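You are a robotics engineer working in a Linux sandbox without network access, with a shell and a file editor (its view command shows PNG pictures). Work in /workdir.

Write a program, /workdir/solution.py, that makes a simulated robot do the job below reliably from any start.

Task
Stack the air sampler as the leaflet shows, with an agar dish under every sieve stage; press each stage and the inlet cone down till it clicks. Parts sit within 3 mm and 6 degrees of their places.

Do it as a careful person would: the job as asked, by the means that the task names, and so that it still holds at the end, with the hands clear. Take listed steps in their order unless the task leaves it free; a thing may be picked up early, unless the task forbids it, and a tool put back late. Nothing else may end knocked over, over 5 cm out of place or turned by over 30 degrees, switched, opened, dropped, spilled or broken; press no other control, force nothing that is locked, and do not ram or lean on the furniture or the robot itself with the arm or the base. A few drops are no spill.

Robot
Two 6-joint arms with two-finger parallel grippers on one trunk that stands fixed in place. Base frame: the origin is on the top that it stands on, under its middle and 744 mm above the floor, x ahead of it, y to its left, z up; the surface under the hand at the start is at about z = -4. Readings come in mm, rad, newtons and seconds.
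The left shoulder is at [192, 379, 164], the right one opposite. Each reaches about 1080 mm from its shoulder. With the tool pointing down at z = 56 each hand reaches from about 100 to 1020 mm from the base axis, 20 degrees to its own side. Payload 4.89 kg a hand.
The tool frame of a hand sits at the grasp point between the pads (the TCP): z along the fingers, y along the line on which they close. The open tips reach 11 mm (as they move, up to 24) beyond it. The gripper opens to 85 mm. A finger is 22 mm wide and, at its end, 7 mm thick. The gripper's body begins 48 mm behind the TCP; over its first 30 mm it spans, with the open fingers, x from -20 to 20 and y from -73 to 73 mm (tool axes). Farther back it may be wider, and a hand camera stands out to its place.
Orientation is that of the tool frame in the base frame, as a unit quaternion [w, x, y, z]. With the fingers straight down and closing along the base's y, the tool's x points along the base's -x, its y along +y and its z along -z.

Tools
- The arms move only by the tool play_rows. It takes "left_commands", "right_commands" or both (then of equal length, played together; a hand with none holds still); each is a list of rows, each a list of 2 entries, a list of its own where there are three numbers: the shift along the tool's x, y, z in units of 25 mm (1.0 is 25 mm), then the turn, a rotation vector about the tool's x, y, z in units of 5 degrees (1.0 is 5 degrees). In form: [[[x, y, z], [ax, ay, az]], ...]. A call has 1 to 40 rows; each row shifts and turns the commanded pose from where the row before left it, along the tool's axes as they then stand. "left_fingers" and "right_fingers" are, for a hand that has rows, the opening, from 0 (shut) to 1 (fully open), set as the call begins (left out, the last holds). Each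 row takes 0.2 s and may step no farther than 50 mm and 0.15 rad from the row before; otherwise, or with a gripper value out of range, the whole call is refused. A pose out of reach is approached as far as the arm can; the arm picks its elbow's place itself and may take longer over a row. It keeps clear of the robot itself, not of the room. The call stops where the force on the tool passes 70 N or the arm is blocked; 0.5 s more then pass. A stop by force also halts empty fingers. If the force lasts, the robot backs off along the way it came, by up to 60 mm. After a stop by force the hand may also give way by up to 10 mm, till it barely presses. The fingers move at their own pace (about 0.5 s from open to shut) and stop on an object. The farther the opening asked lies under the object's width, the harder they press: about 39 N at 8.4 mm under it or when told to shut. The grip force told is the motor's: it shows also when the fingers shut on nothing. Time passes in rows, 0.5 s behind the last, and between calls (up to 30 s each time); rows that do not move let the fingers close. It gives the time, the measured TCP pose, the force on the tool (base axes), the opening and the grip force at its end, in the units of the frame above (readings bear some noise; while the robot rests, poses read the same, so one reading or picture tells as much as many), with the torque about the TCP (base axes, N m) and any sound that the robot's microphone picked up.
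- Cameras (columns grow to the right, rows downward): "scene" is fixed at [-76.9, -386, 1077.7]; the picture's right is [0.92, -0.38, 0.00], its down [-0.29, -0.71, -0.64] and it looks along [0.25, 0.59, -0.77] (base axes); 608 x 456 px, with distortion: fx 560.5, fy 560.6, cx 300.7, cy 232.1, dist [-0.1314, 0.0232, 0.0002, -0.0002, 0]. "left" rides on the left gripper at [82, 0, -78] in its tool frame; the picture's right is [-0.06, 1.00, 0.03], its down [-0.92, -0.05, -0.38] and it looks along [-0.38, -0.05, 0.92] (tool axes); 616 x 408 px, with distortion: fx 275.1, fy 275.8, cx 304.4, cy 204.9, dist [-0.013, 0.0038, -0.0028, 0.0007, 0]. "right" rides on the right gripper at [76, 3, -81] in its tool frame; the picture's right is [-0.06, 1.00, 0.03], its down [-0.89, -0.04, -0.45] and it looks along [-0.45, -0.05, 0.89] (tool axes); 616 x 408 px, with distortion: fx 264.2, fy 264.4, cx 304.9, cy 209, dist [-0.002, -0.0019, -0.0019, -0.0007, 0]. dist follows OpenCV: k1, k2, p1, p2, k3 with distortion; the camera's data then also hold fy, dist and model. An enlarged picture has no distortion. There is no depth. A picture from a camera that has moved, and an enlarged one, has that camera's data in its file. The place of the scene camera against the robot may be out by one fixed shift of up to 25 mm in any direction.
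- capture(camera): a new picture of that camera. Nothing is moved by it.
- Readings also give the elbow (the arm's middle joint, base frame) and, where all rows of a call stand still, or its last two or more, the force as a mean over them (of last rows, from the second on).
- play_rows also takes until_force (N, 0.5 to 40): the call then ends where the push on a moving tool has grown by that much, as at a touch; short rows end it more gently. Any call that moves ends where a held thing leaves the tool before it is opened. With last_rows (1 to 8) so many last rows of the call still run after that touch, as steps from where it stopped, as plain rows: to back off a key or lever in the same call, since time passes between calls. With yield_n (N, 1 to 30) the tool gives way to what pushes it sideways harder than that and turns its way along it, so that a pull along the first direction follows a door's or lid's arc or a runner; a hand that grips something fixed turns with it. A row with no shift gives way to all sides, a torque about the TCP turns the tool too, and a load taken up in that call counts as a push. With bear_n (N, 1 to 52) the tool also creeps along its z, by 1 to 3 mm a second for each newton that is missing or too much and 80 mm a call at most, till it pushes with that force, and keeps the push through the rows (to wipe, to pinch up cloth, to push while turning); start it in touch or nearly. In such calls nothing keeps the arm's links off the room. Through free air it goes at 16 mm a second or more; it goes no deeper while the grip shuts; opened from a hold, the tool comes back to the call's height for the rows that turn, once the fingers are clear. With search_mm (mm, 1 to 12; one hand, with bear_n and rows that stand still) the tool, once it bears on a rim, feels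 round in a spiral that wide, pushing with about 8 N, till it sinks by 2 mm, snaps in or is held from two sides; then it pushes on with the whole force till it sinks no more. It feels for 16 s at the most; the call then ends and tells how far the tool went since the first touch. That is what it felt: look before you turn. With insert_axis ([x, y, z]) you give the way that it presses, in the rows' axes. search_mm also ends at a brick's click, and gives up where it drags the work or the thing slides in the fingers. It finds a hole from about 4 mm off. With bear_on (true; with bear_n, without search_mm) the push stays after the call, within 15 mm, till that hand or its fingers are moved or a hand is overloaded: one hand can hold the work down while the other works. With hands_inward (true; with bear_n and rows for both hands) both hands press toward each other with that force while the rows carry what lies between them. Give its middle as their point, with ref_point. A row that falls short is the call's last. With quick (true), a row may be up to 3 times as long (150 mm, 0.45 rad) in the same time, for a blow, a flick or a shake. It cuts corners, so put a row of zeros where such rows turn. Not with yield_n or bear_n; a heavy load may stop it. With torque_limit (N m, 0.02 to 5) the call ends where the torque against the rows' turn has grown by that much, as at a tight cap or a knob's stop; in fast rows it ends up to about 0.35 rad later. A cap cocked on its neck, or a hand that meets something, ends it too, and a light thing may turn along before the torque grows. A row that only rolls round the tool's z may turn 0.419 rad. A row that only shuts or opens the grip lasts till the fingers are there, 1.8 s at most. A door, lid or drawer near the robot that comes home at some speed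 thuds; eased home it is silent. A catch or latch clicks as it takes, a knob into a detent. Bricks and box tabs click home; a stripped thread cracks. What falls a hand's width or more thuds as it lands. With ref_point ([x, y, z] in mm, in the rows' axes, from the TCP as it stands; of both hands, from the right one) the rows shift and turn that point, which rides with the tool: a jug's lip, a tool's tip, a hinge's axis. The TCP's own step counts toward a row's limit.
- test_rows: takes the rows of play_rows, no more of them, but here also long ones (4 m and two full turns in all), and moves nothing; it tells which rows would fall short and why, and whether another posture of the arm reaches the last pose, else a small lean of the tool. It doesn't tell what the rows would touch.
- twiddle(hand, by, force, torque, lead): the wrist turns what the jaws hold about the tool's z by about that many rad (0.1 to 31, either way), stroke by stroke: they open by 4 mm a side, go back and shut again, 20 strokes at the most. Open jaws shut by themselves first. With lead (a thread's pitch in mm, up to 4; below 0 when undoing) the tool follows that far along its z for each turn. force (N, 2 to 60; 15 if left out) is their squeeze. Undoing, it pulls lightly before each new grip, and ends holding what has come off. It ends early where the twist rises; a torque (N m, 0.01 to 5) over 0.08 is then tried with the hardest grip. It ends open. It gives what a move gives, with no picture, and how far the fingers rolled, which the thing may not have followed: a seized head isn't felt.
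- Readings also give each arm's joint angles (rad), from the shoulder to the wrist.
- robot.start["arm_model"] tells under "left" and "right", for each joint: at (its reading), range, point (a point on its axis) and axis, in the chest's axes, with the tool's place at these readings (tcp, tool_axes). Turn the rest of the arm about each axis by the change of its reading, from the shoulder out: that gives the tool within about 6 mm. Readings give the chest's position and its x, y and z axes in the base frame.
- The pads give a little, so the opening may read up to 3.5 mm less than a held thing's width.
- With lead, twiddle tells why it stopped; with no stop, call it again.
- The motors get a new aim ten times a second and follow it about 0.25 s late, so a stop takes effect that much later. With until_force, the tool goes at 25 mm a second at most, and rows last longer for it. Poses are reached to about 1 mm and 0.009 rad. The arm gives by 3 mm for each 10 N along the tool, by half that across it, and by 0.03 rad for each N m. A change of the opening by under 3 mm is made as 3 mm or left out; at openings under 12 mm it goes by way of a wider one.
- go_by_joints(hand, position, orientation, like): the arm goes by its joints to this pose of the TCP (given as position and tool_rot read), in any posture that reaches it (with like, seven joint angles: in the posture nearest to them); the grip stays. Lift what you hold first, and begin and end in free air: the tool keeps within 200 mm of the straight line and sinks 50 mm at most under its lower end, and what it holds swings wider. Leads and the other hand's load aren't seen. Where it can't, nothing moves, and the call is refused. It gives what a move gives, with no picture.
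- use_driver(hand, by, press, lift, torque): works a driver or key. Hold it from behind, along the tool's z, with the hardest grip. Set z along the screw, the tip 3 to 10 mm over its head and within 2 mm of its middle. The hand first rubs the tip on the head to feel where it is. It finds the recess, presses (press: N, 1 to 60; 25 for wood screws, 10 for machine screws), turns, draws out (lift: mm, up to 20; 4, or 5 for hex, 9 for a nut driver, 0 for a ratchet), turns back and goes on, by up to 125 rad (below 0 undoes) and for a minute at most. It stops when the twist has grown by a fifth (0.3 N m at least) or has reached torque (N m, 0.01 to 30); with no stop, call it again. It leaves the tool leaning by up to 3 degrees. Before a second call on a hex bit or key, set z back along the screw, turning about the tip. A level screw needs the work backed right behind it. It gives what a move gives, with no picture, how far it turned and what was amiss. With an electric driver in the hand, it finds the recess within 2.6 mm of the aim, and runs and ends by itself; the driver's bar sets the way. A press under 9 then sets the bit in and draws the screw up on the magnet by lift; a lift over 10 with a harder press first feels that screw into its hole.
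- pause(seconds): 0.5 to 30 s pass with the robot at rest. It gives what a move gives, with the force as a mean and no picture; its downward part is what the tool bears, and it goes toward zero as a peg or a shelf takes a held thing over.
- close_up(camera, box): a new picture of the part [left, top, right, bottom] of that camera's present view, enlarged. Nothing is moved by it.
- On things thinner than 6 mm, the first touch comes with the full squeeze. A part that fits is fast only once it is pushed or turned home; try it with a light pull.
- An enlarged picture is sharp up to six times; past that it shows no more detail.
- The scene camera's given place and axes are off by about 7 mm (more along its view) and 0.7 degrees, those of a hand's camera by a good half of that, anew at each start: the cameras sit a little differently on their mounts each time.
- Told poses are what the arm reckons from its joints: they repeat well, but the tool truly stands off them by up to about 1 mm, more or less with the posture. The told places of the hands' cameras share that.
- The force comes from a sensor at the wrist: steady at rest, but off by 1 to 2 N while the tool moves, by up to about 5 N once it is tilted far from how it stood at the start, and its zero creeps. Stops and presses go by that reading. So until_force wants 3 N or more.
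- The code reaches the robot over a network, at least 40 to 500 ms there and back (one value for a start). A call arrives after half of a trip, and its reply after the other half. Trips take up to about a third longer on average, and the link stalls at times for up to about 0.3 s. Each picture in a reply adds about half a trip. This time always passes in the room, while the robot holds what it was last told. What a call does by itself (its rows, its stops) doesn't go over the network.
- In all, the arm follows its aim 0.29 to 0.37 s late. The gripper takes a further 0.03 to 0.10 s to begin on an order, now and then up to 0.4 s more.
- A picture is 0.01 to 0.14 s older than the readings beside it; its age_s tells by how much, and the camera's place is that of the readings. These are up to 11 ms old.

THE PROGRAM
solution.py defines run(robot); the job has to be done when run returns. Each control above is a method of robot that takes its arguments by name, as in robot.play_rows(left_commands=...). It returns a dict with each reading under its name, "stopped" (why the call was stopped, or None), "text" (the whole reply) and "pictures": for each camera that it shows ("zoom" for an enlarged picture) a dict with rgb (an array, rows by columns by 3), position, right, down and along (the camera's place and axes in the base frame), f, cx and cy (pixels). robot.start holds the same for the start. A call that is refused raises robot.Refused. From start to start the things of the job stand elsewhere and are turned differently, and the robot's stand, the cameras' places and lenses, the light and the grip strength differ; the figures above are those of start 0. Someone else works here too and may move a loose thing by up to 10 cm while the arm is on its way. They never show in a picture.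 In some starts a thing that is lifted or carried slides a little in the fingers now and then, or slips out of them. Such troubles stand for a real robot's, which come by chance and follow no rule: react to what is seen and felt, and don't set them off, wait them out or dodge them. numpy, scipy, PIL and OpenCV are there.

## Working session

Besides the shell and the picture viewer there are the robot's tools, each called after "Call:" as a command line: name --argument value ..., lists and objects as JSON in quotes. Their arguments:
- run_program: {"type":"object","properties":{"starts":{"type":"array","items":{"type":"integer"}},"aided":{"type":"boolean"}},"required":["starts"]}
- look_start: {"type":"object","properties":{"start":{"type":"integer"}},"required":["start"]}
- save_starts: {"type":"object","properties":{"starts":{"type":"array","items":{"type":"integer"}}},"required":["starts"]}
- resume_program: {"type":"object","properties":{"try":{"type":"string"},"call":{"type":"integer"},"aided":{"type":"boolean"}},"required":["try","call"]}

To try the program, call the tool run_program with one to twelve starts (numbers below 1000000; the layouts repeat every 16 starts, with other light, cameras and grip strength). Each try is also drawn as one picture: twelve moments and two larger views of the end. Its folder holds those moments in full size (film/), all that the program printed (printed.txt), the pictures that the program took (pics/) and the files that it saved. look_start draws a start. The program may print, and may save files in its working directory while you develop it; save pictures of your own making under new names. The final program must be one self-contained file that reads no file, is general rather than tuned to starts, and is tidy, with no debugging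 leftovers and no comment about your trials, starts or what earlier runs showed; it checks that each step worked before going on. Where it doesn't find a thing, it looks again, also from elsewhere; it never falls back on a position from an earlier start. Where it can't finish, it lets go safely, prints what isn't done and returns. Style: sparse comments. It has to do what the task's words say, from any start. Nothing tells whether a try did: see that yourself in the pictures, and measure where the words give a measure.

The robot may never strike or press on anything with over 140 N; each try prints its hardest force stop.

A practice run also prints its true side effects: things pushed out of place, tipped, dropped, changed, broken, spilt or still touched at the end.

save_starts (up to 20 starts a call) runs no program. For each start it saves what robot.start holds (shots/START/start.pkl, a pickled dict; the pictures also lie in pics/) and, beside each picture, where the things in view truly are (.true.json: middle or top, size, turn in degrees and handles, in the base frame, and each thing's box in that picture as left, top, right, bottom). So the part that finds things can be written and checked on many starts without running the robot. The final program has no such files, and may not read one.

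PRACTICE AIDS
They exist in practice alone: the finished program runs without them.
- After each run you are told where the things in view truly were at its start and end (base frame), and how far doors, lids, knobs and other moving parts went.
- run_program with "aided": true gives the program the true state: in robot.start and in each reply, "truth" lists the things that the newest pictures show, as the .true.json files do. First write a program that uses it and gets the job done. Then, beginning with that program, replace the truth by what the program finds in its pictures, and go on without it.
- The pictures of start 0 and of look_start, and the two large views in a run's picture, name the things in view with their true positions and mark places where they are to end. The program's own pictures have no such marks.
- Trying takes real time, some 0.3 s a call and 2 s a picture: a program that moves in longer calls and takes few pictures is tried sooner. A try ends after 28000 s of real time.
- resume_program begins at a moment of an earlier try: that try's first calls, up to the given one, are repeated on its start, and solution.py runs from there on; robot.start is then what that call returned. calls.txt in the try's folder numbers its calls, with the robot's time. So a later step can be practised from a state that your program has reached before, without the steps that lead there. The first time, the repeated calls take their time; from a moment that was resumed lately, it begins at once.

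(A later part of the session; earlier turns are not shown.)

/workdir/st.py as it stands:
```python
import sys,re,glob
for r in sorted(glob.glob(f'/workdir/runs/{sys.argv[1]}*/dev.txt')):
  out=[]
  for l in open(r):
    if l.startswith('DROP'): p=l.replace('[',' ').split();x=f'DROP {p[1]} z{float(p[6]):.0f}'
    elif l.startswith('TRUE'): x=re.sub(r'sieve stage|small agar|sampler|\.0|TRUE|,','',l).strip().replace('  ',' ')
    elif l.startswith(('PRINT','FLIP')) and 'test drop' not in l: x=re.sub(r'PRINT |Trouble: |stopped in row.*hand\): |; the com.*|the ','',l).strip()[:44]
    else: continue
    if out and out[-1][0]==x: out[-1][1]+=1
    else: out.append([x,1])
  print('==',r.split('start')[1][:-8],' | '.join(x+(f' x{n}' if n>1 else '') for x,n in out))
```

Call:
run_program --starts '[200,201,202,203,204,205,206,207,211,213,214,215]'

```text
start 200: the program ran to its end; ended at 753 s after 567 calls; force stops 0; side effects: none; picture: runs/025_start200/film.png
truly, at the start (base frame, mm): small agar dish middle [191.0, 181.0, 6.0], turned 44.0 degrees; small agar dish middle [175.0, 67.0, 6.0], turned -155.0 degrees; small agar dish middle [259.0, 128.0, 6.0], turned 175.0 degrees; small agar dish middle [241.0, 37.0, 6.0], turned 31.0 degrees; small agar dish middle [339.0, 121.0, 6.0], turned -59.0 degrees; small agar dish middle [321.0, 22.0, 6.0], turned -112.0 degrees; purple sieve stage middle [253.0, 782.0, 12.0], turned 83.0 degrees; blue sieve stage middle [204.0, 693.0, 12.0], turned 120.0 degrees; green sieve stage middle [293.0, 671.0, 12.0], turned 180.0 degrees; yellow sieve stage middle [397.0, 629.0, 12.0], turned -59.0 degrees; orange sieve stage middle [546.0, 733.0, 8.0], turned 156.0 degrees; red sieve stage middle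 [333.0, 744.0, 12.0], turned 118.0 degrees; inlet cone middle [397.0, 77.0, 27.0], turned 82.0 degrees; sampler leaflet middle [603.0, 397.0, 123.0], turned -90.0 degrees; air sampler pump middle [330.0, 387.0, 26.0], turned -120.0 degrees; blue plug middle [467.0, -130.0, 4.0], turned 175.0 degrees
truly, at the end (base frame, mm): small agar dish middle [330.0, 388.0, 134.0], turned 88.0 degrees; small agar dish middle [330.0, 387.0, 154.0], turned -27.0 degrees; small agar dish middle [331.0, 388.0, 96.0], turned -140.0 degrees; small agar dish middle [330.0, 387.0, 115.0], turned -55.0 degrees; purple sieve stage middle [330.0, 387.0, 64.0], turned 20.0 degrees; blue sieve stage middle [330.0, 387.0, 83.0], turned -15.0 degrees; green sieve stage middle [330.0, 387.0, 102.0], turned 134.0 degrees; yellow sieve stage middle [330.0, 387.0, 121.0], turned -73.0 degrees; orange sieve stage middle [330.0, 387.0, 140.0], turned 171.0 degrees; red sieve stage middle [330.0, 387.0, 159.0], turned 73.0 degrees; inlet cone middle [330.0, 387.0, 193.0], turned 112.0 degrees; air sampler pump middle [330.0, 387.0, 26.0], turned -120.0 degrees; fermenter controller middle [336.0, -511.0, 63.0], turned 86.0 degrees; sampler leaflet middle [603.0, 397.0, 123.0], turned -90.0 degrees; blue plug middle [416.0, -728.0, 4.0], turned 175.0 degrees; yellow plug middle [449.0, -731.0, 4.0], turned 175.0 degrees

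start 201: the program ran to its end; ended at 947 s after 1371 calls; force stops 0; side effects: none; picture: runs/025_start201/film.png
truly, at the start (base frame, mm): small agar dish middle [258.0, -291.0, 1.0], turned -80.0 degrees; small agar dish middle [279.0, -427.0, 1.0], turned 138.0 degrees; small agar dish middle [357.0, -292.0, 1.0], turned 65.0 degrees; small agar dish middle [359.0, -414.0, 1.0], turned -176.0 degrees; purple sieve stage middle [331.0, 297.0, 7.0], turned -112.0 degrees; blue sieve stage middle [315.0, 200.0, 7.0], turned 44.0 degrees; green sieve stage middle [397.0, 199.0, 7.0], turned 85.0 degrees; yellow sieve stage middle [203.0, 196.0, 7.0], turned -151.0 degrees; orange sieve stage middle [215.0, 326.0, 7.0], turned 53.0 degrees; red sieve stage middle [438.0, 280.0, 7.0], turned 126.0 degrees; inlet cone middle [420.0, -365.0, 22.0], turned 113.0 degrees; sampler leaflet middle [611.0, -17.0, 122.0], turned -91.0 degrees; blue plug middle [550.0, -515.0, -2.0], turned -177.0 degrees; yellow plug middle [581.0, -514.0, -2.0], turned -177.0 degrees; red plug middle [616.0, -512.0, -2.0], turned -177.0 degrees; bench fermenter middle [511.0, -660.0, 72.0], turned 83.0 degrees
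truly, at the end (base frame, mm): small agar dish middle [354.0, -19.0, 154.0], turned 3.0 degrees; small agar dish middle [355.0, -19.0, 134.0], turned 102.0 degrees; purple sieve stage middle [354.0, -19.0, 61.0], turned -112.0 degrees; blue sieve stage middle [354.0, -19.0, 80.0], turned 59.0 degrees; green sieve stage middle [354.0, -19.0, 100.0], turned 85.0 degrees; yellow sieve stage middle [355.0, -19.0, 120.0], turned -106.0 degrees; orange sieve stage middle [355.0, -19.0, 140.0], turned -157.0 degrees; red sieve stage middle [355.0, -19.0, 160.0], turned 171.0 degrees; inlet cone middle [355.0, -19.0, 195.0], turned 172.0 degrees; air sampler pump middle [354.0, -19.0, 22.0], turned -91.0 degrees; sampler leaflet middle [611.0, -17.0, 122.0], turned -91.0 degrees; teal t-shirt middle [493.0, 608.0, 41.0], its own corners (two of the hem, then the upper outer ends) [[338.0, 555.0, 38.0], [333.0, 647.0, 40.0], [433.0, 705.0, 40.0], [443.0, 505.0, 40.0]], the middle of its top edge [309.0, 599.0, 32.0], 28% lying open; folded teal t-shirt middle [479.0, 603.0, 20.0], turned 94.0 degrees

start 202: the program ran to its end; ended at 1002 s after 780 calls; force stops 0; side effects: none; picture: runs/025_start202/film.png
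truly, at the start (base frame, mm): small agar dish middle [213.0, 96.0, 10.0], turned -110.0 degrees; small agar dish middle [194.0, 0.0, 10.0], turned 157.0 degrees; small agar dish middle [282.0, 118.0, 10.0], turned 2.0 degrees; small agar dish middle [295.0, -4.0, 10.0], turned -20.0 degrees; small agar dish middle [383.0, 114.0, 10.0], turned 61.0 degrees; small agar dish middle [352.0, -11.0, 10.0], turned -110.0 degrees; purple sieve stage middle [299.0, 674.0, 16.0], turned 137.0 degrees; blue sieve stage middle [401.0, 652.0, 16.0], turned -5.0 degrees; green sieve stage middle [645.0, 720.0, 12.0], turned -44.0 degrees; yellow sieve stage middle [310.0, 772.0, 16.0], turned 135.0 degrees; orange sieve stage middle [516.0, 704.0, 16.0], turned -72.0 degrees; red sieve stage middle [402.0, 747.0, 16.0], turned 36.0 degrees; inlet cone middle [409.0, 51.0, 31.0], turned 29.0 degrees; sieve tray middle [391.0, 705.0, 7.0], turned -100.0 degrees; agar tray middle [313.0, 63.0, 7.0], turned -90.0 degrees; teal t-shirt middle [630.0, 985.0, 49.0], its own corners (two of the hem, then the upper outer ends) [[468.0, 959.0, 47.0], [479.0, 1050.0, 48.0], [587.0, 1091.0, 49.0], [563.0, 891.0, 48.0]], the middle of its top edge [448.0, 1006.0, 41.0], 28% lying open
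truly, at the end (base frame, mm): orange sieve stage middle [374.0, 389.0, 146.0], turned -58.0 degrees; red sieve stage middle [374.0, 389.0, 165.0], turned -68.0 degrees; inlet cone middle [374.0, 389.0, 200.0], turned 73.0 degrees; air sampler pump middle [374.0, 389.0, 30.0], turned -112.0 degrees; fermenter controller middle [383.0, -530.0, 66.0], turned 54.0 degrees; blue plug middle [426.0, -728.0, 7.0], turned 173.0 degrees; sampler leaflet middle [660.0, 413.0, 129.0], turned -99.0 degrees; yellow plug middle [457.0, -732.0, 7.0], turned 173.0 degrees; red plug middle [492.0, -736.0, 7.0], turned 173.0 degrees

start 203: the program ran to its end; ended at 1174 s after 875 calls; force stops 0; side effects: none; picture: runs/025_start203/film.png
truly, at the start (base frame, mm): small agar dish middle [206.0, 169.0, 6.0], turned -56.0 degrees; small agar dish middle [195.0, 82.0, 6.0], turned 75.0 degrees; small agar dish middle [290.0, 168.0, 6.0], turned -83.0 degrees; small agar dish middle [263.0, 56.0, 6.0], turned -13.0 degrees; small agar dish middle [351.0, 140.0, 6.0], turned -91.0 degrees; small agar dish middle [356.0, 45.0, 6.0], turned 101.0 degrees; purple sieve stage middle [268.0, 660.0, 12.0], turned 17.0 degrees; blue sieve stage middle [236.0, 778.0, 12.0], turned 26.0 degrees; green sieve stage middle [481.0, 682.0, 9.0], turned 132.0 degrees; yellow sieve stage middle [160.0, 741.0, 12.0], turned 159.0 degrees; orange sieve stage middle [130.0, 667.0, 12.0], turned -17.0 degrees; red sieve stage middle [349.0, 752.0, 12.0], turned -109.0 degrees; inlet cone middle [417.0, 118.0, 28.0], turned 100.0 degrees; agar tray middle [302.0, 113.0, 3.0], turned -98.0 degrees; teal t-shirt middle [451.0, 1050.0, 46.0], its own corners (two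 of the hem, then the upper outer ends) [[298.0, 992.0, 44.0], [290.0, 1084.0, 45.0], [388.0, 1145.0, 45.0], [404.0, 945.0, 45.0]], the middle of its top edge [268.0, 1035.0, 37.0], 28% lying open; folded teal t-shirt middle [438.0, 1045.0, 26.0], turned 96.0 degrees
truly, at the end (base frame, mm): purple sieve stage middle [334.0, 434.0, 67.0], turned -26.0 degrees; blue sieve stage middle [334.0, 434.0, 87.0], turned -49.0 degrees; green sieve stage middle [334.0, 434.0, 107.0], turned 71.0 degrees; yellow sieve stage middle [334.0, 434.0, 127.0], turned 100.0 degrees; orange sieve stage middle [334.0, 434.0, 147.0], turned 148.0 degrees; red sieve stage middle [334.0, 434.0, 167.0], turned -139.0 degrees; inlet cone middle [334.0, 434.0, 202.0], turned 179.0 degrees; air sampler pump middle [334.0, 434.0, 28.0], turned -70.0 degrees; sampler leaflet middle [597.0, 407.0, 129.0], turned -85.0 degrees

start 204: the program ran to its end; ended at 883 s after 920 calls; force stops 0; side effects: none; picture: runs/025_start204/film.png
truly, at the start (base frame, mm): small agar dish middle [427.0, -216.0, 2.0], turned 118.0 degrees; small agar dish middle [346.0, -157.0, 2.0], turned -105.0 degrees; small agar dish middle [361.0, -252.0, 2.0], turned -170.0 degrees; small agar dish middle [292.0, -212.0, 2.0], turned -131.0 degrees; small agar dish middle [298.0, -328.0, 2.0], turned -101.0 degrees; small agar dish middle [245.0, -272.0, 2.0], turned 17.0 degrees; purple sieve stage middle [857.0, -624.0, 8.0], turned 130.0 degrees; blue sieve stage middle [695.0, -651.0, 8.0], turned -133.0 degrees; green sieve stage middle [787.0, -713.0, 8.0], turned 95.0 degrees; yellow sieve stage middle [651.0, -731.0, 8.0], turned 43.0 degrees; orange sieve stage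 middle [727.0, -799.0, 8.0], turned 73.0 degrees; red sieve stage middle [778.0, -566.0, 8.0], turned -149.0 degrees; inlet cone middle [245.0, -348.0, 22.0], turned 113.0 degrees; sampler leaflet middle [286.0, -630.0, 115.0], turned 132.0 degrees; agar tray middle [312.0, -256.0, 0.0], turned 139.0 degrees
truly, at the end (base frame, mm): purple sieve stage middle [511.0, -497.0, 58.0], turned 55.0 degrees; blue sieve stage middle [511.0, -497.0, 76.0], turned -132.0 degrees; green sieve stage middle [511.0, -497.0, 95.0], turned 130.0 degrees; yellow sieve stage middle [511.0, -497.0, 113.0], turned 58.0 degrees; orange sieve stage middle [511.0, -497.0, 132.0], turned 88.0 degrees; red sieve stage middle [511.0, -497.0, 150.0], turned 138.0 degrees; inlet cone middle [511.0, -497.0, 183.0], turned 158.0 degrees; air sampler pump middle [511.0, -497.0, 22.0], turned 128.0 degrees; sampler leaflet middle [286.0, -630.0, 115.0], turned 132.0 degrees

start 205: the program ran to its end; ended at 721 s after 548 calls; force stops 0; side effects: none; picture: runs/025_start205/film.png
truly, at the start (base frame, mm): small agar dish middle [243.0, 168.0, 2.0], turned 84.0 degrees; small agar dish middle [222.0, 94.0, 2.0], turned 74.0 degrees; small agar dish middle [307.0, 174.0, 2.0], turned 81.0 degrees; small agar dish middle [296.0, 48.0, 2.0], turned -10.0 degrees; small agar dish middle [358.0, 196.0, 2.0], turned -7.0 degrees; small agar dish middle [367.0, 53.0, 2.0], turned -67.0 degrees; purple sieve stage middle [195.0, 707.0, 8.0], turned 176.0 degrees; blue sieve stage middle [288.0, 671.0, 8.0], turned -11.0 degrees; green sieve stage middle [437.0, 763.0, 8.0], turned 55.0 degrees; yellow sieve stage middle [311.0, 785.0, 8.0], turned 18.0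 degrees; orange sieve stage middle [382.0, 624.0, 8.0], turned 154.0 degrees; red sieve stage middle [230.0, 798.0, 8.0], turned 178.0 degrees; inlet cone middle [424.0, 124.0, 22.0], turned -66.0 degrees; agar tray middle [323.0, 128.0, -1.0], turned -89.0 degrees; teal t-shirt middle [535.0, 1039.0, 42.0], its own corners (two of the hem, then the upper outer ends) [[376.0, 996.0, 40.0], [378.0, 1088.0, 41.0], [481.0, 1140.0, 42.0], [478.0, 939.0, 41.0]], the middle of its top edge [351.0, 1042.0, 33.0], 28% lying open; sieve tray middle [324.0, 733.0, -1.0], turned -107.0 degrees
truly, at the end (base frame, mm): purple sieve stage middle [363.0, 426.0, 58.0], turned 55.0 degrees; blue sieve stage middle [363.0, 426.0, 77.0], turned -56.0 degrees; green sieve stage middle [363.0, 426.0, 95.0], turned 70.0 degrees; yellow sieve stage middle [363.0, 426.0, 114.0], turned 18.0 degrees; orange sieve stage middle [363.0, 426.0, 133.0], turned 123.0 degrees; red sieve stage middle [363.0, 426.0, 151.0], turned 58.0 degrees; inlet cone middle [363.0, 426.0, 184.0], turned -6.0 degrees; air sampler pump middle [363.0, 426.0, 22.0], turned -117.0 degrees; sampler leaflet middle [615.0, 496.0, 116.0], turned -92.0 degrees; fermenter controller middle [459.0, -514.0, 64.0], turned 103.0 degrees

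start 206: the program ran to its end; ended at 1935 s after 2327 calls; force stops 0; side effects: none; picture: runs/025_start206/film.png
truly, at the start (base frame, mm): small agar dish middle [203.0, -190.0, 6.0], turned -135.0 degrees; small agar dish middle [196.0, -285.0, 6.0], turned -26.0 degrees; small agar dish middle [268.0, -183.0, 6.0], turned -25.0 degrees; small agar dish middle [294.0, -274.0, 6.0], turned -48.0 degrees; small agar dish middle [383.0, -192.0, 6.0], turned -88.0 degrees; small agar dish middle [383.0, -307.0, 6.0], turned -51.0 degrees; purple sieve stage middle [240.0, 317.0, 11.0], turned 128.0 degrees; blue sieve stage middle [392.0, 321.0, 11.0], turned 137.0 degrees; green sieve stage middle [297.0, 410.0, 11.0], turned 146.0 degrees; yellow sieve stage middle [220.0, 384.0, 11.0], turned -141.0 degrees; orange sieve stage middle [313.0, 344.0, 11.0], turned -97.0 degrees; red sieve stage middle [407.0, 410.0, 11.0], turned 14.0 degrees; inlet cone middle [428.0, -240.0, 25.0], turned -157.0 degrees; sampler leaflet middle [622.0, 137.0, 120.0], turned -89.0 degrees; yellow plug middle [608.0, -410.0, 3.0], turned -176.0 degrees; blue plug middle [575.0, -412.0, 3.0], turned -176.0 degrees
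truly, at the end (base frame, mm): small agar dish middle [327.0, -100.0, 14.0], turned -168.0 degrees; purple sieve stage middle [377.0, 88.0, 62.0], turned -128.0 degrees; blue sieve stage middle [377.0, 88.0, 80.0], turned 167.0 degrees; green sieve stage middle [377.0, 88.0, 99.0], turned -19.0 degrees; yellow sieve stage middle [377.0, 88.0, 118.0], turned -66.0 degrees; orange sieve stage middle [377.0, 88.0, 137.0], turned -138.0 degrees; red sieve stage middle [407.0, 410.0, 11.0], turned 14.0 degrees; inlet cone middle [428.0, -240.0, 25.0], turned -157.0 degrees; air sampler pump middle [377.0, 88.0, 25.0], turned -76.0 degrees; teal t-shirt middle [493.0, 709.0, 46.0], its own corners (two of the hem, then the upper outer ends) [[339.0, 653.0, 43.0], [332.0, 744.0, 45.0], [430.0, 805.0, 45.0], [445.0, 605.0, 45.0]], the middle of its top edge [310.0, 696.0, 37.0], 28% lying open; agar tray middle [318.0, -239.0, 2.0], turned -83.0 degrees; folded teal t-shirt middle [479.0, 705.0, 25.0], turned 95.0 degrees; folded teal t-shirt middle [472.0, 709.0, 6.0], turned 93.0 degrees

start 207: the program ran to its end; ended at 815 s after 1163 calls; force stops 0; side effects: none; picture: runs/025_start207/film.png
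truly, at the start (base frame, mm): small agar dish middle [204.0, -421.0, 8.0], turned 171.0 degrees; small agar dish middle [199.0, -517.0, 8.0], turned 37.0 degrees; small agar dish middle [269.0, -403.0, 8.0], turned 81.0 degrees; small agar dish middle [320.0, -508.0, 8.0], turned -27.0 degrees; small agar dish middle [380.0, -392.0, 8.0], turned -5.0 degrees; small agar dish middle [404.0, -495.0, 8.0], turned 14.0 degrees; purple sieve stage middle [219.0, 271.0, 14.0], turned 84.0 degrees; blue sieve stage middle [193.0, 178.0, 14.0], turned -48.0 degrees; green sieve stage middle [321.0, 217.0, 14.0], turned -166.0 degrees; yellow sieve stage middle [420.0, 175.0, 14.0], turned -110.0 degrees; orange sieve stage middle [315.0, 134.0, 14.0], turned -157.0 degrees; red sieve stage middle [439.0, 109.0, 14.0], turned 58.0 degrees; inlet cone middle [442.0, -437.0, 29.0], turned 8.0 degrees; sampler leaflet middle [625.0, -87.0, 129.0], turned -83.0 degrees; air sampler pump middle [352.0, -129.0, 29.0], turned -92.0 degrees; sieve tray middle [320.0, 193.0, 4.0], turned -104.0 degrees
truly, at the end (base frame, mm): small agar dish middle [353.0, -129.0, 160.0], turned -128.0 degrees; small agar dish middle [353.0, -128.0, 81.0], turned -80.0 degrees; small agar dish middle [352.0, -128.0, 61.0], turned 134.0 degrees; purple sieve stage middle [352.0, -129.0, 67.0], turned 99.0 degrees; blue sieve stage middle [352.0, -129.0, 87.0], turned -21.0 degrees; green sieve stage middle [352.0, -129.0, 106.0], turned 165.0 degrees; yellow sieve stage middle [352.0, -129.0, 126.0], turned -155.0 degrees; orange sieve stage middle [353.0, -128.0, 146.0], turned 173.0 degrees; red sieve stage middle [353.0, -128.0, 166.0], turned -76.0 degrees; inlet cone middle [353.0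, -128.0, 201.0], turned 60.0 degrees; air sampler pump middle [352.0, -129.0, 29.0], turned -92.0 degrees; sampler leaflet middle [625.0, -87.0, 129.0], turned -83.0 degrees

start 211: the program ran to its end; ended at 721 s after 560 calls; force stops 0; side effects: none; picture: runs/025_start211/film.png
truly, at the start (base frame, mm): small agar dish middle [145.0, 177.0, 3.0], turned 102.0 degrees; small agar dish middle [154.0, 65.0, 3.0], turned -55.0 degrees; small agar dish middle [232.0, 173.0, 3.0], turned 144.0 degrees; small agar dish middle [244.0, 106.0, 3.0], turned 34.0 degrees; small agar dish middle [315.0, 197.0, 3.0], turned 22.0 degrees; small agar dish middle [335.0, 79.0, 3.0], turned 159.0 degrees; purple sieve stage middle [235.0, 716.0, 9.0], turned 110.0 degrees; blue sieve stage middle [233.0, 832.0, 9.0], turned -151.0 degrees; green sieve stage middle [124.0, 801.0, 9.0], turned -14.0 degrees; yellow sieve stage middle [92.0, 692.0, 9.0], turned 131.0 degrees; orange sieve stage middle [341.0, 714.0, 9.0], turned -77.0 degrees; red sieve stage middle [328.0, 875.0, 9.0], turned 2.0 degrees; inlet cone middle [388.0, 177.0, 25.0], turned -69.0 degrees; blue plug middle [534.0, 1.0, 0.0], turned -173.0 degrees; yellow plug middle [566.0, 5.0, 0.0], turned -173.0 degrees; red plug middle [599.0, 9.0, 0.0], turned -173.0 degrees
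truly, at the end (base frame, mm): small agar dish middle [307.0, 490.0, 159.0], turned -169.0 degrees; small agar dish middle [306.0, 490.0, 139.0], turned -142.0 degrees; small agar dish middle [307.0, 490.0, 98.0], turned 107.0 degrees; small agar dish middle [307.0, 489.0, 118.0], turned -129.0 degrees; purple sieve stage middle [306.0, 490.0, 64.0], turned 65.0 degrees; red sieve stage middle [306.0, 490.0, 165.0], turned -13.0 degrees; inlet cone middle [306.0, 490.0, 201.0], turned -10.0 degrees; air sampler pump middle [306.0, 490.0, 25.0], turned -84.0 degrees; sampler leaflet middle [575.0, 531.0, 127.0], turned -84.0 degrees

start 213: the program ran to its end; ended at 753 s after 546 calls; force stops 0; side effects: none; picture: runs/025_start213/film.png
truly, at the start (base frame, mm): small agar dish middle [211.0, 143.0, 8.0], turned 161.0 degrees; small agar dish middle [249.0, 40.0, 8.0], turned -53.0 degrees; small agar dish middle [331.0, 147.0, 8.0], turned 98.0 degrees; small agar dish middle [332.0, 55.0, 8.0], turned -102.0 degrees; small agar dish middle [393.0, 140.0, 8.0], turned 23.0 degrees; small agar dish middle [414.0, 67.0, 8.0], turned -56.0 degrees; purple sieve stage middle [198.0, 775.0, 14.0], turned -123.0 degrees; blue sieve stage middle [289.0, 677.0, 14.0], turned 128.0 degrees; green sieve stage middle [219.0, 700.0, 14.0], turned 174.0 degrees; yellow sieve stage middle [281.0, 790.0, 14.0], turned 139.0 degrees; orange sieve stage middle [545.0, 717.0, 10.0], turned 131.0 degrees; red sieve stage middle [422.0, 702.0, 14.0], turned -50.0 degrees; inlet cone middle [472.0, 98.0, 30.0], turned 67.0 degrees; teal t-shirt middle [473.0, 1062.0, 47.0], its own corners (two of the hem, then the upper outer ends) [[319.0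, 1004.0, 45.0], [312.0, 1095.0, 46.0], [410.0, 1157.0, 47.0], [426.0, 957.0, 46.0]], the middle of its top edge [290.0, 1047.0, 39.0], 28% lying open; agar tray middle [348.0, 102.0, 5.0], turned -85.0 degrees; folded teal t-shirt middle [459.0, 1057.0, 27.0], turned 96.0 degrees
truly, at the end (base frame, mm): red sieve stage middle [355.0, 443.0, 171.0], turned -35.0 degrees; inlet cone middle [355.0, 443.0, 207.0], turned 154.0 degrees; air sampler pump middle [355.0, 443.0, 29.0], turned -98.0 degrees; sampler leaflet middle [616.0, 434.0, 132.0], turned -88.0 degrees

start 214: the program ran to its end; ended at 1112 s after 827 calls; force stops 0; side effects: none; picture: runs/025_start214/film.png
truly, at the start (base frame, mm): small agar dish middle [131.0, 187.0, 8.0], turned -28.0 degrees; small agar dish middle [129.0, 73.0, 8.0], turned -119.0 degrees; small agar dish middle [213.0, 188.0, 8.0], turned -167.0 degrees; small agar dish middle [235.0, 54.0, 8.0], turned -85.0 degrees; small agar dish middle [309.0, 186.0, 8.0], turned -104.0 degrees; small agar dish middle [299.0, 86.0, 8.0], turned -9.0 degrees; purple sieve stage middle [243.0, 770.0, 13.0], turned -40.0 degrees; blue sieve stage middle [321.0, 746.0, 13.0], turned 150.0 degrees; green sieve stage middle [253.0, 650.0, 13.0], turned -75.0 degrees; yellow sieve stage middle [364.0, 683.0, 13.0], turned -124.0 degrees; orange sieve stage middle [152.0, 747.0, 13.0], turned -37.0 degrees; red sieve stage middle [149.0, 623.0, 13.0], turned -13.0 degrees; inlet cone middle [352.0, 114.0, 27.0], turned 28.0 degrees; teal t-shirt middle [430.0, 1039.0, 47.0], its own corners (two of the hem, then the upper outer ends) [[276.0, 985.0, 45.0], [270.0, 1076.0, 46.0], [369.0, 1136.0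, 47.0], [381.0, 935.0, 46.0]], the middle of its top edge [247.0, 1028.0, 38.0], 28% lying open; folded teal t-shirt middle [416.0, 1034.0, 27.0], turned 95.0 degrees; folded teal t-shirt middle [410.0, 1039.0, 7.0], turned 92.0 degrees
truly, at the end (base frame, mm): small agar dish middle [307.0, 407.0, 149.0], turned 75.0 degrees; purple sieve stage middle [307.0, 408.0, 62.0], turned -130.0 degrees; blue sieve stage middle [307.0, 408.0, 81.0], turned 88.0 degrees; green sieve stage middle [307.0, 408.0, 99.0], turned -120.0 degrees; yellow sieve stage middle [307.0, 408.0, 118.0], turned -168.0 degrees; orange sieve stage middle [307.0, 408.0, 136.0], turned -58.0 degrees; red sieve stage middle [307.0, 408.0, 155.0], turned -163.0 degrees; inlet cone middle [307.0, 408.0, 188.0], turned 88.0 degrees; air sampler pump middle [307.0, 408.0, 26.0], turned -67.0 degrees; sampler leaflet middle [572.0, 340.0, 120.0], turned -90.0 degrees

start 215: the program ran to its end; ended at 705 s after 571 calls; force stops 0; side effects: none; picture: runs/025_start215/film.png
truly, at the start (base frame, mm): small agar dish middle [225.0, 121.0, 3.0], turned 158.0 degrees; small agar dish middle [228.0, 53.0, 3.0], turned -146.0 degrees; small agar dish middle [310.0, 150.0, 3.0], turned -18.0 degrees; small agar dish middle [304.0, 56.0, 3.0], turned -83.0 degrees; small agar dish middle [397.0, 122.0, 3.0], turned -174.0 degrees; small agar dish middle [387.0, 15.0, 3.0], turned -97.0 degrees; purple sieve stage middle [380.0, 645.0, 9.0], turned 86.0 degrees; blue sieve stage middle [332.0, 754.0, 9.0], turned -154.0 degrees; green sieve stage middle [283.0, 635.0, 9.0], turned 102.0 degrees; yellow sieve stage middle [471.0, 647.0, 9.0], turned 72.0 degrees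; orange sieve stage middle [615.0, 644.0, 5.0], turned 54.0 degrees; red sieve stage middle [441.0, 734.0, 9.0], turned 53.0 degrees; inlet cone middle [461.0, 97.0, 24.0], turned -35.0 degrees; agar tray middle [341.0, 86.0, 0.0], turned -94.0 degrees; blue plug middle [525.0, -116.0, 1.0], turned 174.0 degrees; yellow plug middle [558.0, -119.0, 1.0], turned 174.0 degrees
truly, at the end (base frame, mm): small agar dish middle [411.0, 415.0, 112.0], turned 20.0 degrees; small agar dish middle [411.0, 415.0, 150.0], turned -52.0 degrees; blue sieve stage middle [411.0, 415.0, 79.0], turned 146.0 degrees; green sieve stage middle [411.0, 415.0, 98.0], turned 72.0 degrees; yellow sieve stage middle [411.0, 415.0, 117.0], turned 42.0 degrees; orange sieve stage middle [411.0, 415.0, 136.0], turned 9.0 degrees; red sieve stage middle [411.0, 415.0, 155.0], turned 7.0 degrees; inlet cone middle [411.0, 415.0, 189.0], turned -5.0 degrees; air sampler pump middle [411.0, 415.0, 23.0], turned -94.0 degrees; sampler leaflet middle [676.0, 358.0, 119.0], turned -98.0 degrees; fermenter controller middle [425.0, -542.0, 59.0], turned 38.0 degrees; blue plug middle [464.0, -713.0, 1.0], turned 174.0 degrees; yellow plug middle [497.0, -716.0, 1.0], turned 174.0 degrees
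```

```bash
cd /workdir && python3 st.py 025
```

```text
== 200 held thing left tool | The sampler is stacked.
== 201 a pose is out of reach. | The sampler is stacked.
== 202 held thing left tool | stage does not go into its seat. x2 | held thing left tool x2 | The sampler is stacked.
== 203 held thing left tool | stage is not gripped squarely. x2 | held thing left tool x3 | The sampler is stacked.
== 204 held thing left tool | The sampler is stacked.
== 205 The sampler is stacked.
== 206 held thing left tool x2 | a dish lay upside down. | dish is not gripped squarely. | stage is not gripped squarely. | something is in fingers' way. | dish is not gripped squarely. | no dish is to be seen. x11 | Stopped, as a step keeps failing. Not stacke
== 207 The sampler is stacked.
== 211 dish is not where it was. | The sampler is stacked.
== 213 cone is not where it was. | The sampler is stacked.
== 214 held thing left tool x2 | The sampler is stacked.
== 215 held thing left tool | The sampler is stacked.
```

```bash
cd /workdir && wc -l src/*.py && cat src/a_base.py src/b_arm.py
```

```text
  132 src/a_base.py
   40 src/arm0.py
  183 src/b_arm.py
  232 src/c_see.py
  630 src/d_job.py
   23 src/x_pairs.py
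   33 src/x_reach.py
   59 src/z_dev.py
   11 src/z_drop.py
   10 src/z_flip.py
 1353 total
"""Stack the six-stage air sampler: dish, stage, ..., inlet cone. Lengths in mm, angles in rad."""
from collections import Counter, namedtuple
from dataclasses import dataclass, replace
from itertools import cycle, product

import cv2
import numpy as np
from scipy import ndimage
from scipy.cluster.hierarchy import fcluster, linkage
from scipy.optimize import least_squares, linear_sum_assignment, minimize
from scipy.spatial import cKDTree
from scipy.spatial.transform import Rotation

UP = np.array([0.0, 0.0, 1.0])
STILL = [[0.0, 0.0, 0.0], [0.0, 0.0, 0.0]]
HIGH = 380.0
OPEN = 85.0

Poses = namedtuple("Poses", "look grasp")


class Retry(Exception):
    """A step did not work, and may be tried again."""


class GiveUp(Exception):
    """The job cannot go on."""


def norm(v):
    return np.linalg.norm(v, axis=-1)


def unit(v):
    return v / np.maximum(norm(v), 1e-9)[..., None]


def wrap(angle):
    return (angle + np.pi) % (2 * np.pi) - np.pi


def heading(angle):
    return np.stack([np.cos(angle), np.sin(angle), np.zeros_like(angle)], -1)


def tip_reach(opening):
    return np.interp(opening, [0, 25, 37, 46, 56, 70, 85], [24.1, 23.9, 22.8, 21.7, 19.8, 16.4, 11.0])


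def pose(point, yaw, tilt=0.0):
    """A tool pose: TCP, the heading that its camera faces, and its lean about the closing line."""
    return np.array([*point, yaw, tilt], float)


def raised(tool, by):
    return tool + np.array([0, 0, by, 0, 0])


def at_height(tool, z):
    return raised(tool, z - tool[2])


def axes(tool):
    yaw, tilt = tool[..., 3], tool[..., 4, None]
    ahead = heading(yaw)
    x = UP * np.sin(tilt) - ahead * np.cos(tilt)
    z = -UP * np.cos(tilt) - ahead * np.sin(tilt)
    return np.stack([x, np.cross(z, x), z], -1)


def shifted(tool, by):
    """The pose moved along its own axes."""
    return tool + np.r_[axes(tool) @ by, 0, 0]


def fingertips(tool, opening):
    corners = [(x, side * (opening / 2 + 3), tip_reach(opening)) for x in (-9, 9) for side in (-1, 1)]
    return tool[:3] + corners @ axes(tool).T


class View:
    """A picture with its camera. The mount correction is shared, so it may be learnt later."""

    def __init__(self, picture, correction):
        self.rgb = np.ascontiguousarray(picture["rgb"], np.float32)
        self.size = np.array(self.rgb.shape[1::-1])
        self.told_place = np.array(picture["position"], float)
        self.told_axes = np.array([picture[k] for k in ("right", "down", "along")], float).T
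        self.focal = np.array([picture["f"], picture.get("fy", picture["f"])], float)
        self.middle = np.array([picture["cx"], picture["cy"]], float)
        self.dist = np.array(picture.get("dist", np.zeros(5)), float)
        self.correction = correction
        self.robot_spheres = []

    @property
    def place(self):
        return self.told_place + self.told_axes @ self.correction[:3]

    @property
    def axes(self):
        return self.told_axes @ cv2.Rodrigues(self.correction[3:])[0]

    def project(self, points):
        v = (points - self.place) @ self.axes
        depth = np.maximum(v[..., 2], 1e-3)
        x, y = v[..., 0] / depth, v[..., 1] / depth
        r2 = x * x + y * y
        k1, k2, p1, p2, k3 = self.dist
        gain = 1 + r2 * (k1 + r2 * (k2 + r2 * k3))
        bent = np.stack([x * gain + 2 * p1 * x * y + p2 * (r2 + 2 * x * x),
                         y * gain + 2 * p2 * x * y + p1 * (r2 + 2 * y * y)], -1)
        return np.where((r2 < 4)[..., None], bent * self.focal + self.middle, -1e4)

    def sample(self, points):
        """Colours at a grid of base-frame points, and which of them are in the picture."""
        pixels = self.project(points).astype(np.float32)
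        inside = np.all((pixels >= 0) & (pixels <= self.size - 1), -1)
        return cv2.remap(self.rgb, pixels, None, cv2.INTER_LINEAR, borderMode=cv2.BORDER_REPLICATE), inside

    def shows(self, point):
        ring = polar_grid(point, [45], 8)
        return np.all(self.sample(ring)[1] & ~self.hidden(ring))

    def hidden(self, points):
        """Which points the robot itself covers."""
        rays = unit(points - self.place)
        covered = np.zeros(points.shape[:-1], bool)
        for centre, radius in self.robot_spheres:
            way = centre - self.place
            if norm(way) > radius + 18:
                covered |= rays @ way > np.sqrt(way @ way - (radius + 8) ** 2)
        return covered


class Arm:
    UPPER, FORE, OFFSET, WRIST, HAND = 425.0, 392.0, 134.0, 100.0, 242.0

    def __init__(self, robot, side, readings):
        self.robot, self.side, self.readings = robot, side, readings
        self.base = np.add(robot.start["arm_model"][side]["point"][0], robot.start["chest position"])
        self.inward = 1.0 if side == "right" else -1.0
        self.correction = np.zeros(6)
        self.calibrated = False
        self.load = None
        self.lens = self.capture()
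        position, turn = self.frame()
        self.lens.told_place = turn.T @ (self.lens.told_place - position)
        self.lens.told_axes = turn.T @ self.lens.told_axes
        # The lean that puts the view straight down midway between the picture's edge and a held part.
        camera, edge = self.lens.told_place, self.lens.told_axes @ [0, -self.lens.middle[1] / self.lens.focal[1], 1]
        self.peek = (np.arctan2(-edge[0], edge[2]) + np.arctan2(camera[0] - STAGE.radius, 24 - camera[2])) / 2

    def read(self, name):
        return np.array(self.readings[f"{self.side}_{name}"], float)

    def frame(self):
        return self.read("position"), Rotation.from_quat(np.roll(self.read("tool_rot"), -1)).as_matrix()

    @property
    def tool(self):
        position, turn = self.frame()
        return pose(position, np.arctan2(-turn[0, 1], turn[1, 1]), np.arctan2(turn[2, 0], -turn[2, 2]))

    @property
    def width(self):
        return float(self.read("gripper_width"))

    def distance(self, point):
        return norm(point[..., :2] - self.base[:2])

    def bearing(self, point):
        return np.arctan2(point[..., 1] - self.base[1], point[..., 0] - self.base[0])

    def wrist(self, tool):
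        """The wrist's centre, and the heading of the plane in which the links swing."""
        centre = tool[..., :3] - self.HAND * axes(tool)[..., 2]
        aside = np.arcsin(np.minimum(1, self.OFFSET / self.distance(centre)))
        return centre, self.bearing(centre) - self.inward * aside

    def roll(self, tool):
        return wrap(tool[..., 3] - self.wrist(tool)[1])

    def rest(self, swing):
        """A high pose, swung outward by this angle."""
        return at_height(pose(self.base + 370 * heading(-self.inward * swing), -self.inward * swing), HIGH)

    def detour(self, goal, height, radius):
        """Stops to the goal that cross over at no less than this height and this distance from the base."""
        up, over = (at_height(tool, max(tool[2], height)) for tool in (self.tool, goal))
        wide = [tool + np.r_[(radius - self.distance(tool)) * heading(self.bearing(tool)), 0, 0]
                for tool in (up, over) if self.distance(tool) < radius]
        return [up, *wide, over, goal]

    def spheres(self, path, opening):
        """Centres (one set for each pose) and radii of spheres that cover the hand, its load and the arm."""
        half, tip = opening / 2, tip_reach(opening)
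        finger = [(x, half + 4, tip - z, 5) for x in (-6, 6) for z in (5, 15, 25)]
        finger += [(0, half + 12, tip - 42, 15), (0, half / 2 + 32, -38, 18), (0, 50, -62, 23), (0, 18, -70, 23)]
        camera = self.lens.told_place
        hand = finger + [(x, -y, z, r) for x, y, z, r in finger] + [(0, 0, z, 45) for z in (-115, -150, -190)]
        hand += [(camera[0], y, camera[2] - 10, 28) for y in (-15, 15)] + [(0, 0, -self.HAND, 62)]
        if self.load:
            radius = self.load.kind.radius
            hand += [(*(radius - 6) * heading(a)[:2], tip, 6) for a in np.arange(8) * np.pi / 4]
        hand = np.array(hand)
        turn = axes(path)
        centres, radii = [path[:, None, :3] + hand[:, :3] @ turn.transpose(0, 2, 1)], [hand[:, 3]]

        wrist, swing = self.wrist(path)
        aside = heading(swing + self.inward * np.pi / 2)
        knuckle = wrist - self.inward * self.WRIST * unit(np.cross(turn[..., 2], aside))
        end = knuckle - self.OFFSET * aside
        span, along = norm(end - self.base)[:, None], unit(end - self.base)
        out = np.minimum((span ** 2 + self.UPPER ** 2 - self.FORE ** 2) / (2 * span), self.UPPER)
        elbow = self.base + out * along + np.sqrt(self.UPPER ** 2 - out ** 2) * self.inward * np.cross(along, aside)
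        shoulder = self.base + 155 * aside
        for a, b, radius, count in ((wrist, knuckle, 48, 3), (knuckle, end - 30 * aside, 50, 5), (end, elbow, 50, 9),
                                    (elbow + 140 * aside, shoulder, 62, 9), (shoulder, self.base + 0 * aside, 62, 4)):
            centres.append(np.linspace(a, b, count, axis=1))
            radii.append(np.full(count, radius))
        return np.concatenate(centres, 1), np.concatenate(radii)

    def gaps_to(self, other, path, opening):
        """How near each sphere of this arm comes to the other arm."""
        (centres, radii), (theirs, their_radii) = self.spheres(path, opening), other.spheres(other.tool[None], OPEN)
        return (norm(centres[:, :, None] - theirs) - their_radii).min((0, 2)) - radii

    def path(self, stops, stride=35.0, turn=0.13):
        """Poses from here through the stops, swinging round the base and keeping the roll in its range."""
        polar = [np.array([self.distance(t), self.bearing(t), t[2], self.wrist(t)[1] + self.roll(t), t[4]])
                 for t in (self.tool, *stops)]
        legs = []
        for a, b in zip(polar, polar[1:]):
            length = norm((b - a)[:3] * [1, max(a[0], b[0]), 1])
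            count = int(max(length / stride, norm((b - a)[3:]) / turn)) + 1
            legs.append(np.linspace(a, b, count + 1))
        steps = np.concatenate(legs)[1:]
        return np.c_[self.base[:2] + steps[:, :1] * heading(steps[:, 1])[:, :2], steps[:, 2:]]

    def rows(self, path):
        position, turn = self.frame()
        rows = []
        for tool in path:
            spin = Rotation.from_matrix(turn.T @ axes(tool)).as_rotvec(degrees=True)
            rows.append([(turn.T @ (tool[:3] - position) / 25).tolist(), (spin / 5).tolist()])
            position, turn = tool[:3], axes(tool)
        return rows

    def reaches(self, stops):
        try:
            reply = self.robot.test_rows(**{f"{self.side}_commands": self.rows(self.path(stops, 120, 0.45))})
        except self.robot.Refused:
            return False
        return not any("short" in key for key in reply)

    def play(self, rows, opening=None, **options):
        if opening is not None:
            options[f"{self.side}_fingers"] = float(np.clip(opening / OPEN, 0, 1))
        reply = self.robot.play_rows(**{f"{self.side}_commands": rows}, **options)
        self.readings.update(reply)
        if not reply["stopped"] and rows[0] is not STILL and any("out of reach" in key for key in reply):
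            raise Retry("a pose is out of reach")
        return reply

    def move(self, *stops, stride=35.0):
        rows = self.rows(self.path(stops, stride))
        for first in range(0, len(rows), 40):
            reply = self.play(rows[first:first + 40])
            if "left the tool" in str(reply["stopped"]) and not self.load and len(stops) == 1:
                # Fingers that come off a pressed rim are taken for a lost grip.
                reply = self.play(self.rows(self.path(stops, stride)))
            if reply["stopped"]:
                raise Retry(reply["stopped"])

    def back_off(self):
        for inward in (0, 15, 45):
            goal = raised(self.tool, 45) - np.r_[inward * heading(self.bearing(self.tool)), 0, 0]
            if self.reaches([goal]):
                self.move(goal, stride=15)
                return

    def settle(self, goal):
        self.move(goal, stride=15)
        error = goal - self.tool
        if norm(error[:2]) > 0.8:
            self.move(np.r_[goal[:3] - 0.4 * error[:3], goal[3:]])

    def feel(self, goal):
        """Move gently toward the goal; tell whether something was touched on the way."""
        stride = max(2.0, norm((goal - self.tool)[:3]) / 30)
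        return bool(self.play(self.rows(self.path([goal], stride)), until_force=4)["stopped"])

    def fingers(self, opening):
        if self.play([STILL] * 2, opening)["stopped"]:
            self.play([STILL] * 2, opening)

    def grips(self, width, excess=8.0):
        return self.read("grasp_force") > 6 and width - 6 < self.width < width + excess

    def capture(self):
        return View(self.robot.capture(camera=self.side)["pictures"][self.side], self.correction)

    def zoom(self, point, radius):
        position, turn = self.frame()
        ring = point + radius * heading(np.arange(12) * np.pi / 6)
        pixels = np.clip(self.lens.project((ring - position) @ turn), 0, self.lens.size)
        if np.ptp(pixels, axis=0).min() < 20:
            raise Retry("the place is out of view")
        box = [int(v) for v in (*pixels.min(0), *pixels.max(0))]
        return View(self.robot.close_up(camera=self.side, box=box)["pictures"]["zoom"], self.correction)

    def camera_over(self, tool):
        """A pose at the same height whose camera stands straight above this pose's TCP, and sees it."""
        tool = pose(tool[:3], tool[3], max(tool[4], self.peek))
        return tool - np.r_[(axes(tool) @ self.lens.place)[:2], 0, 0, 0]
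```

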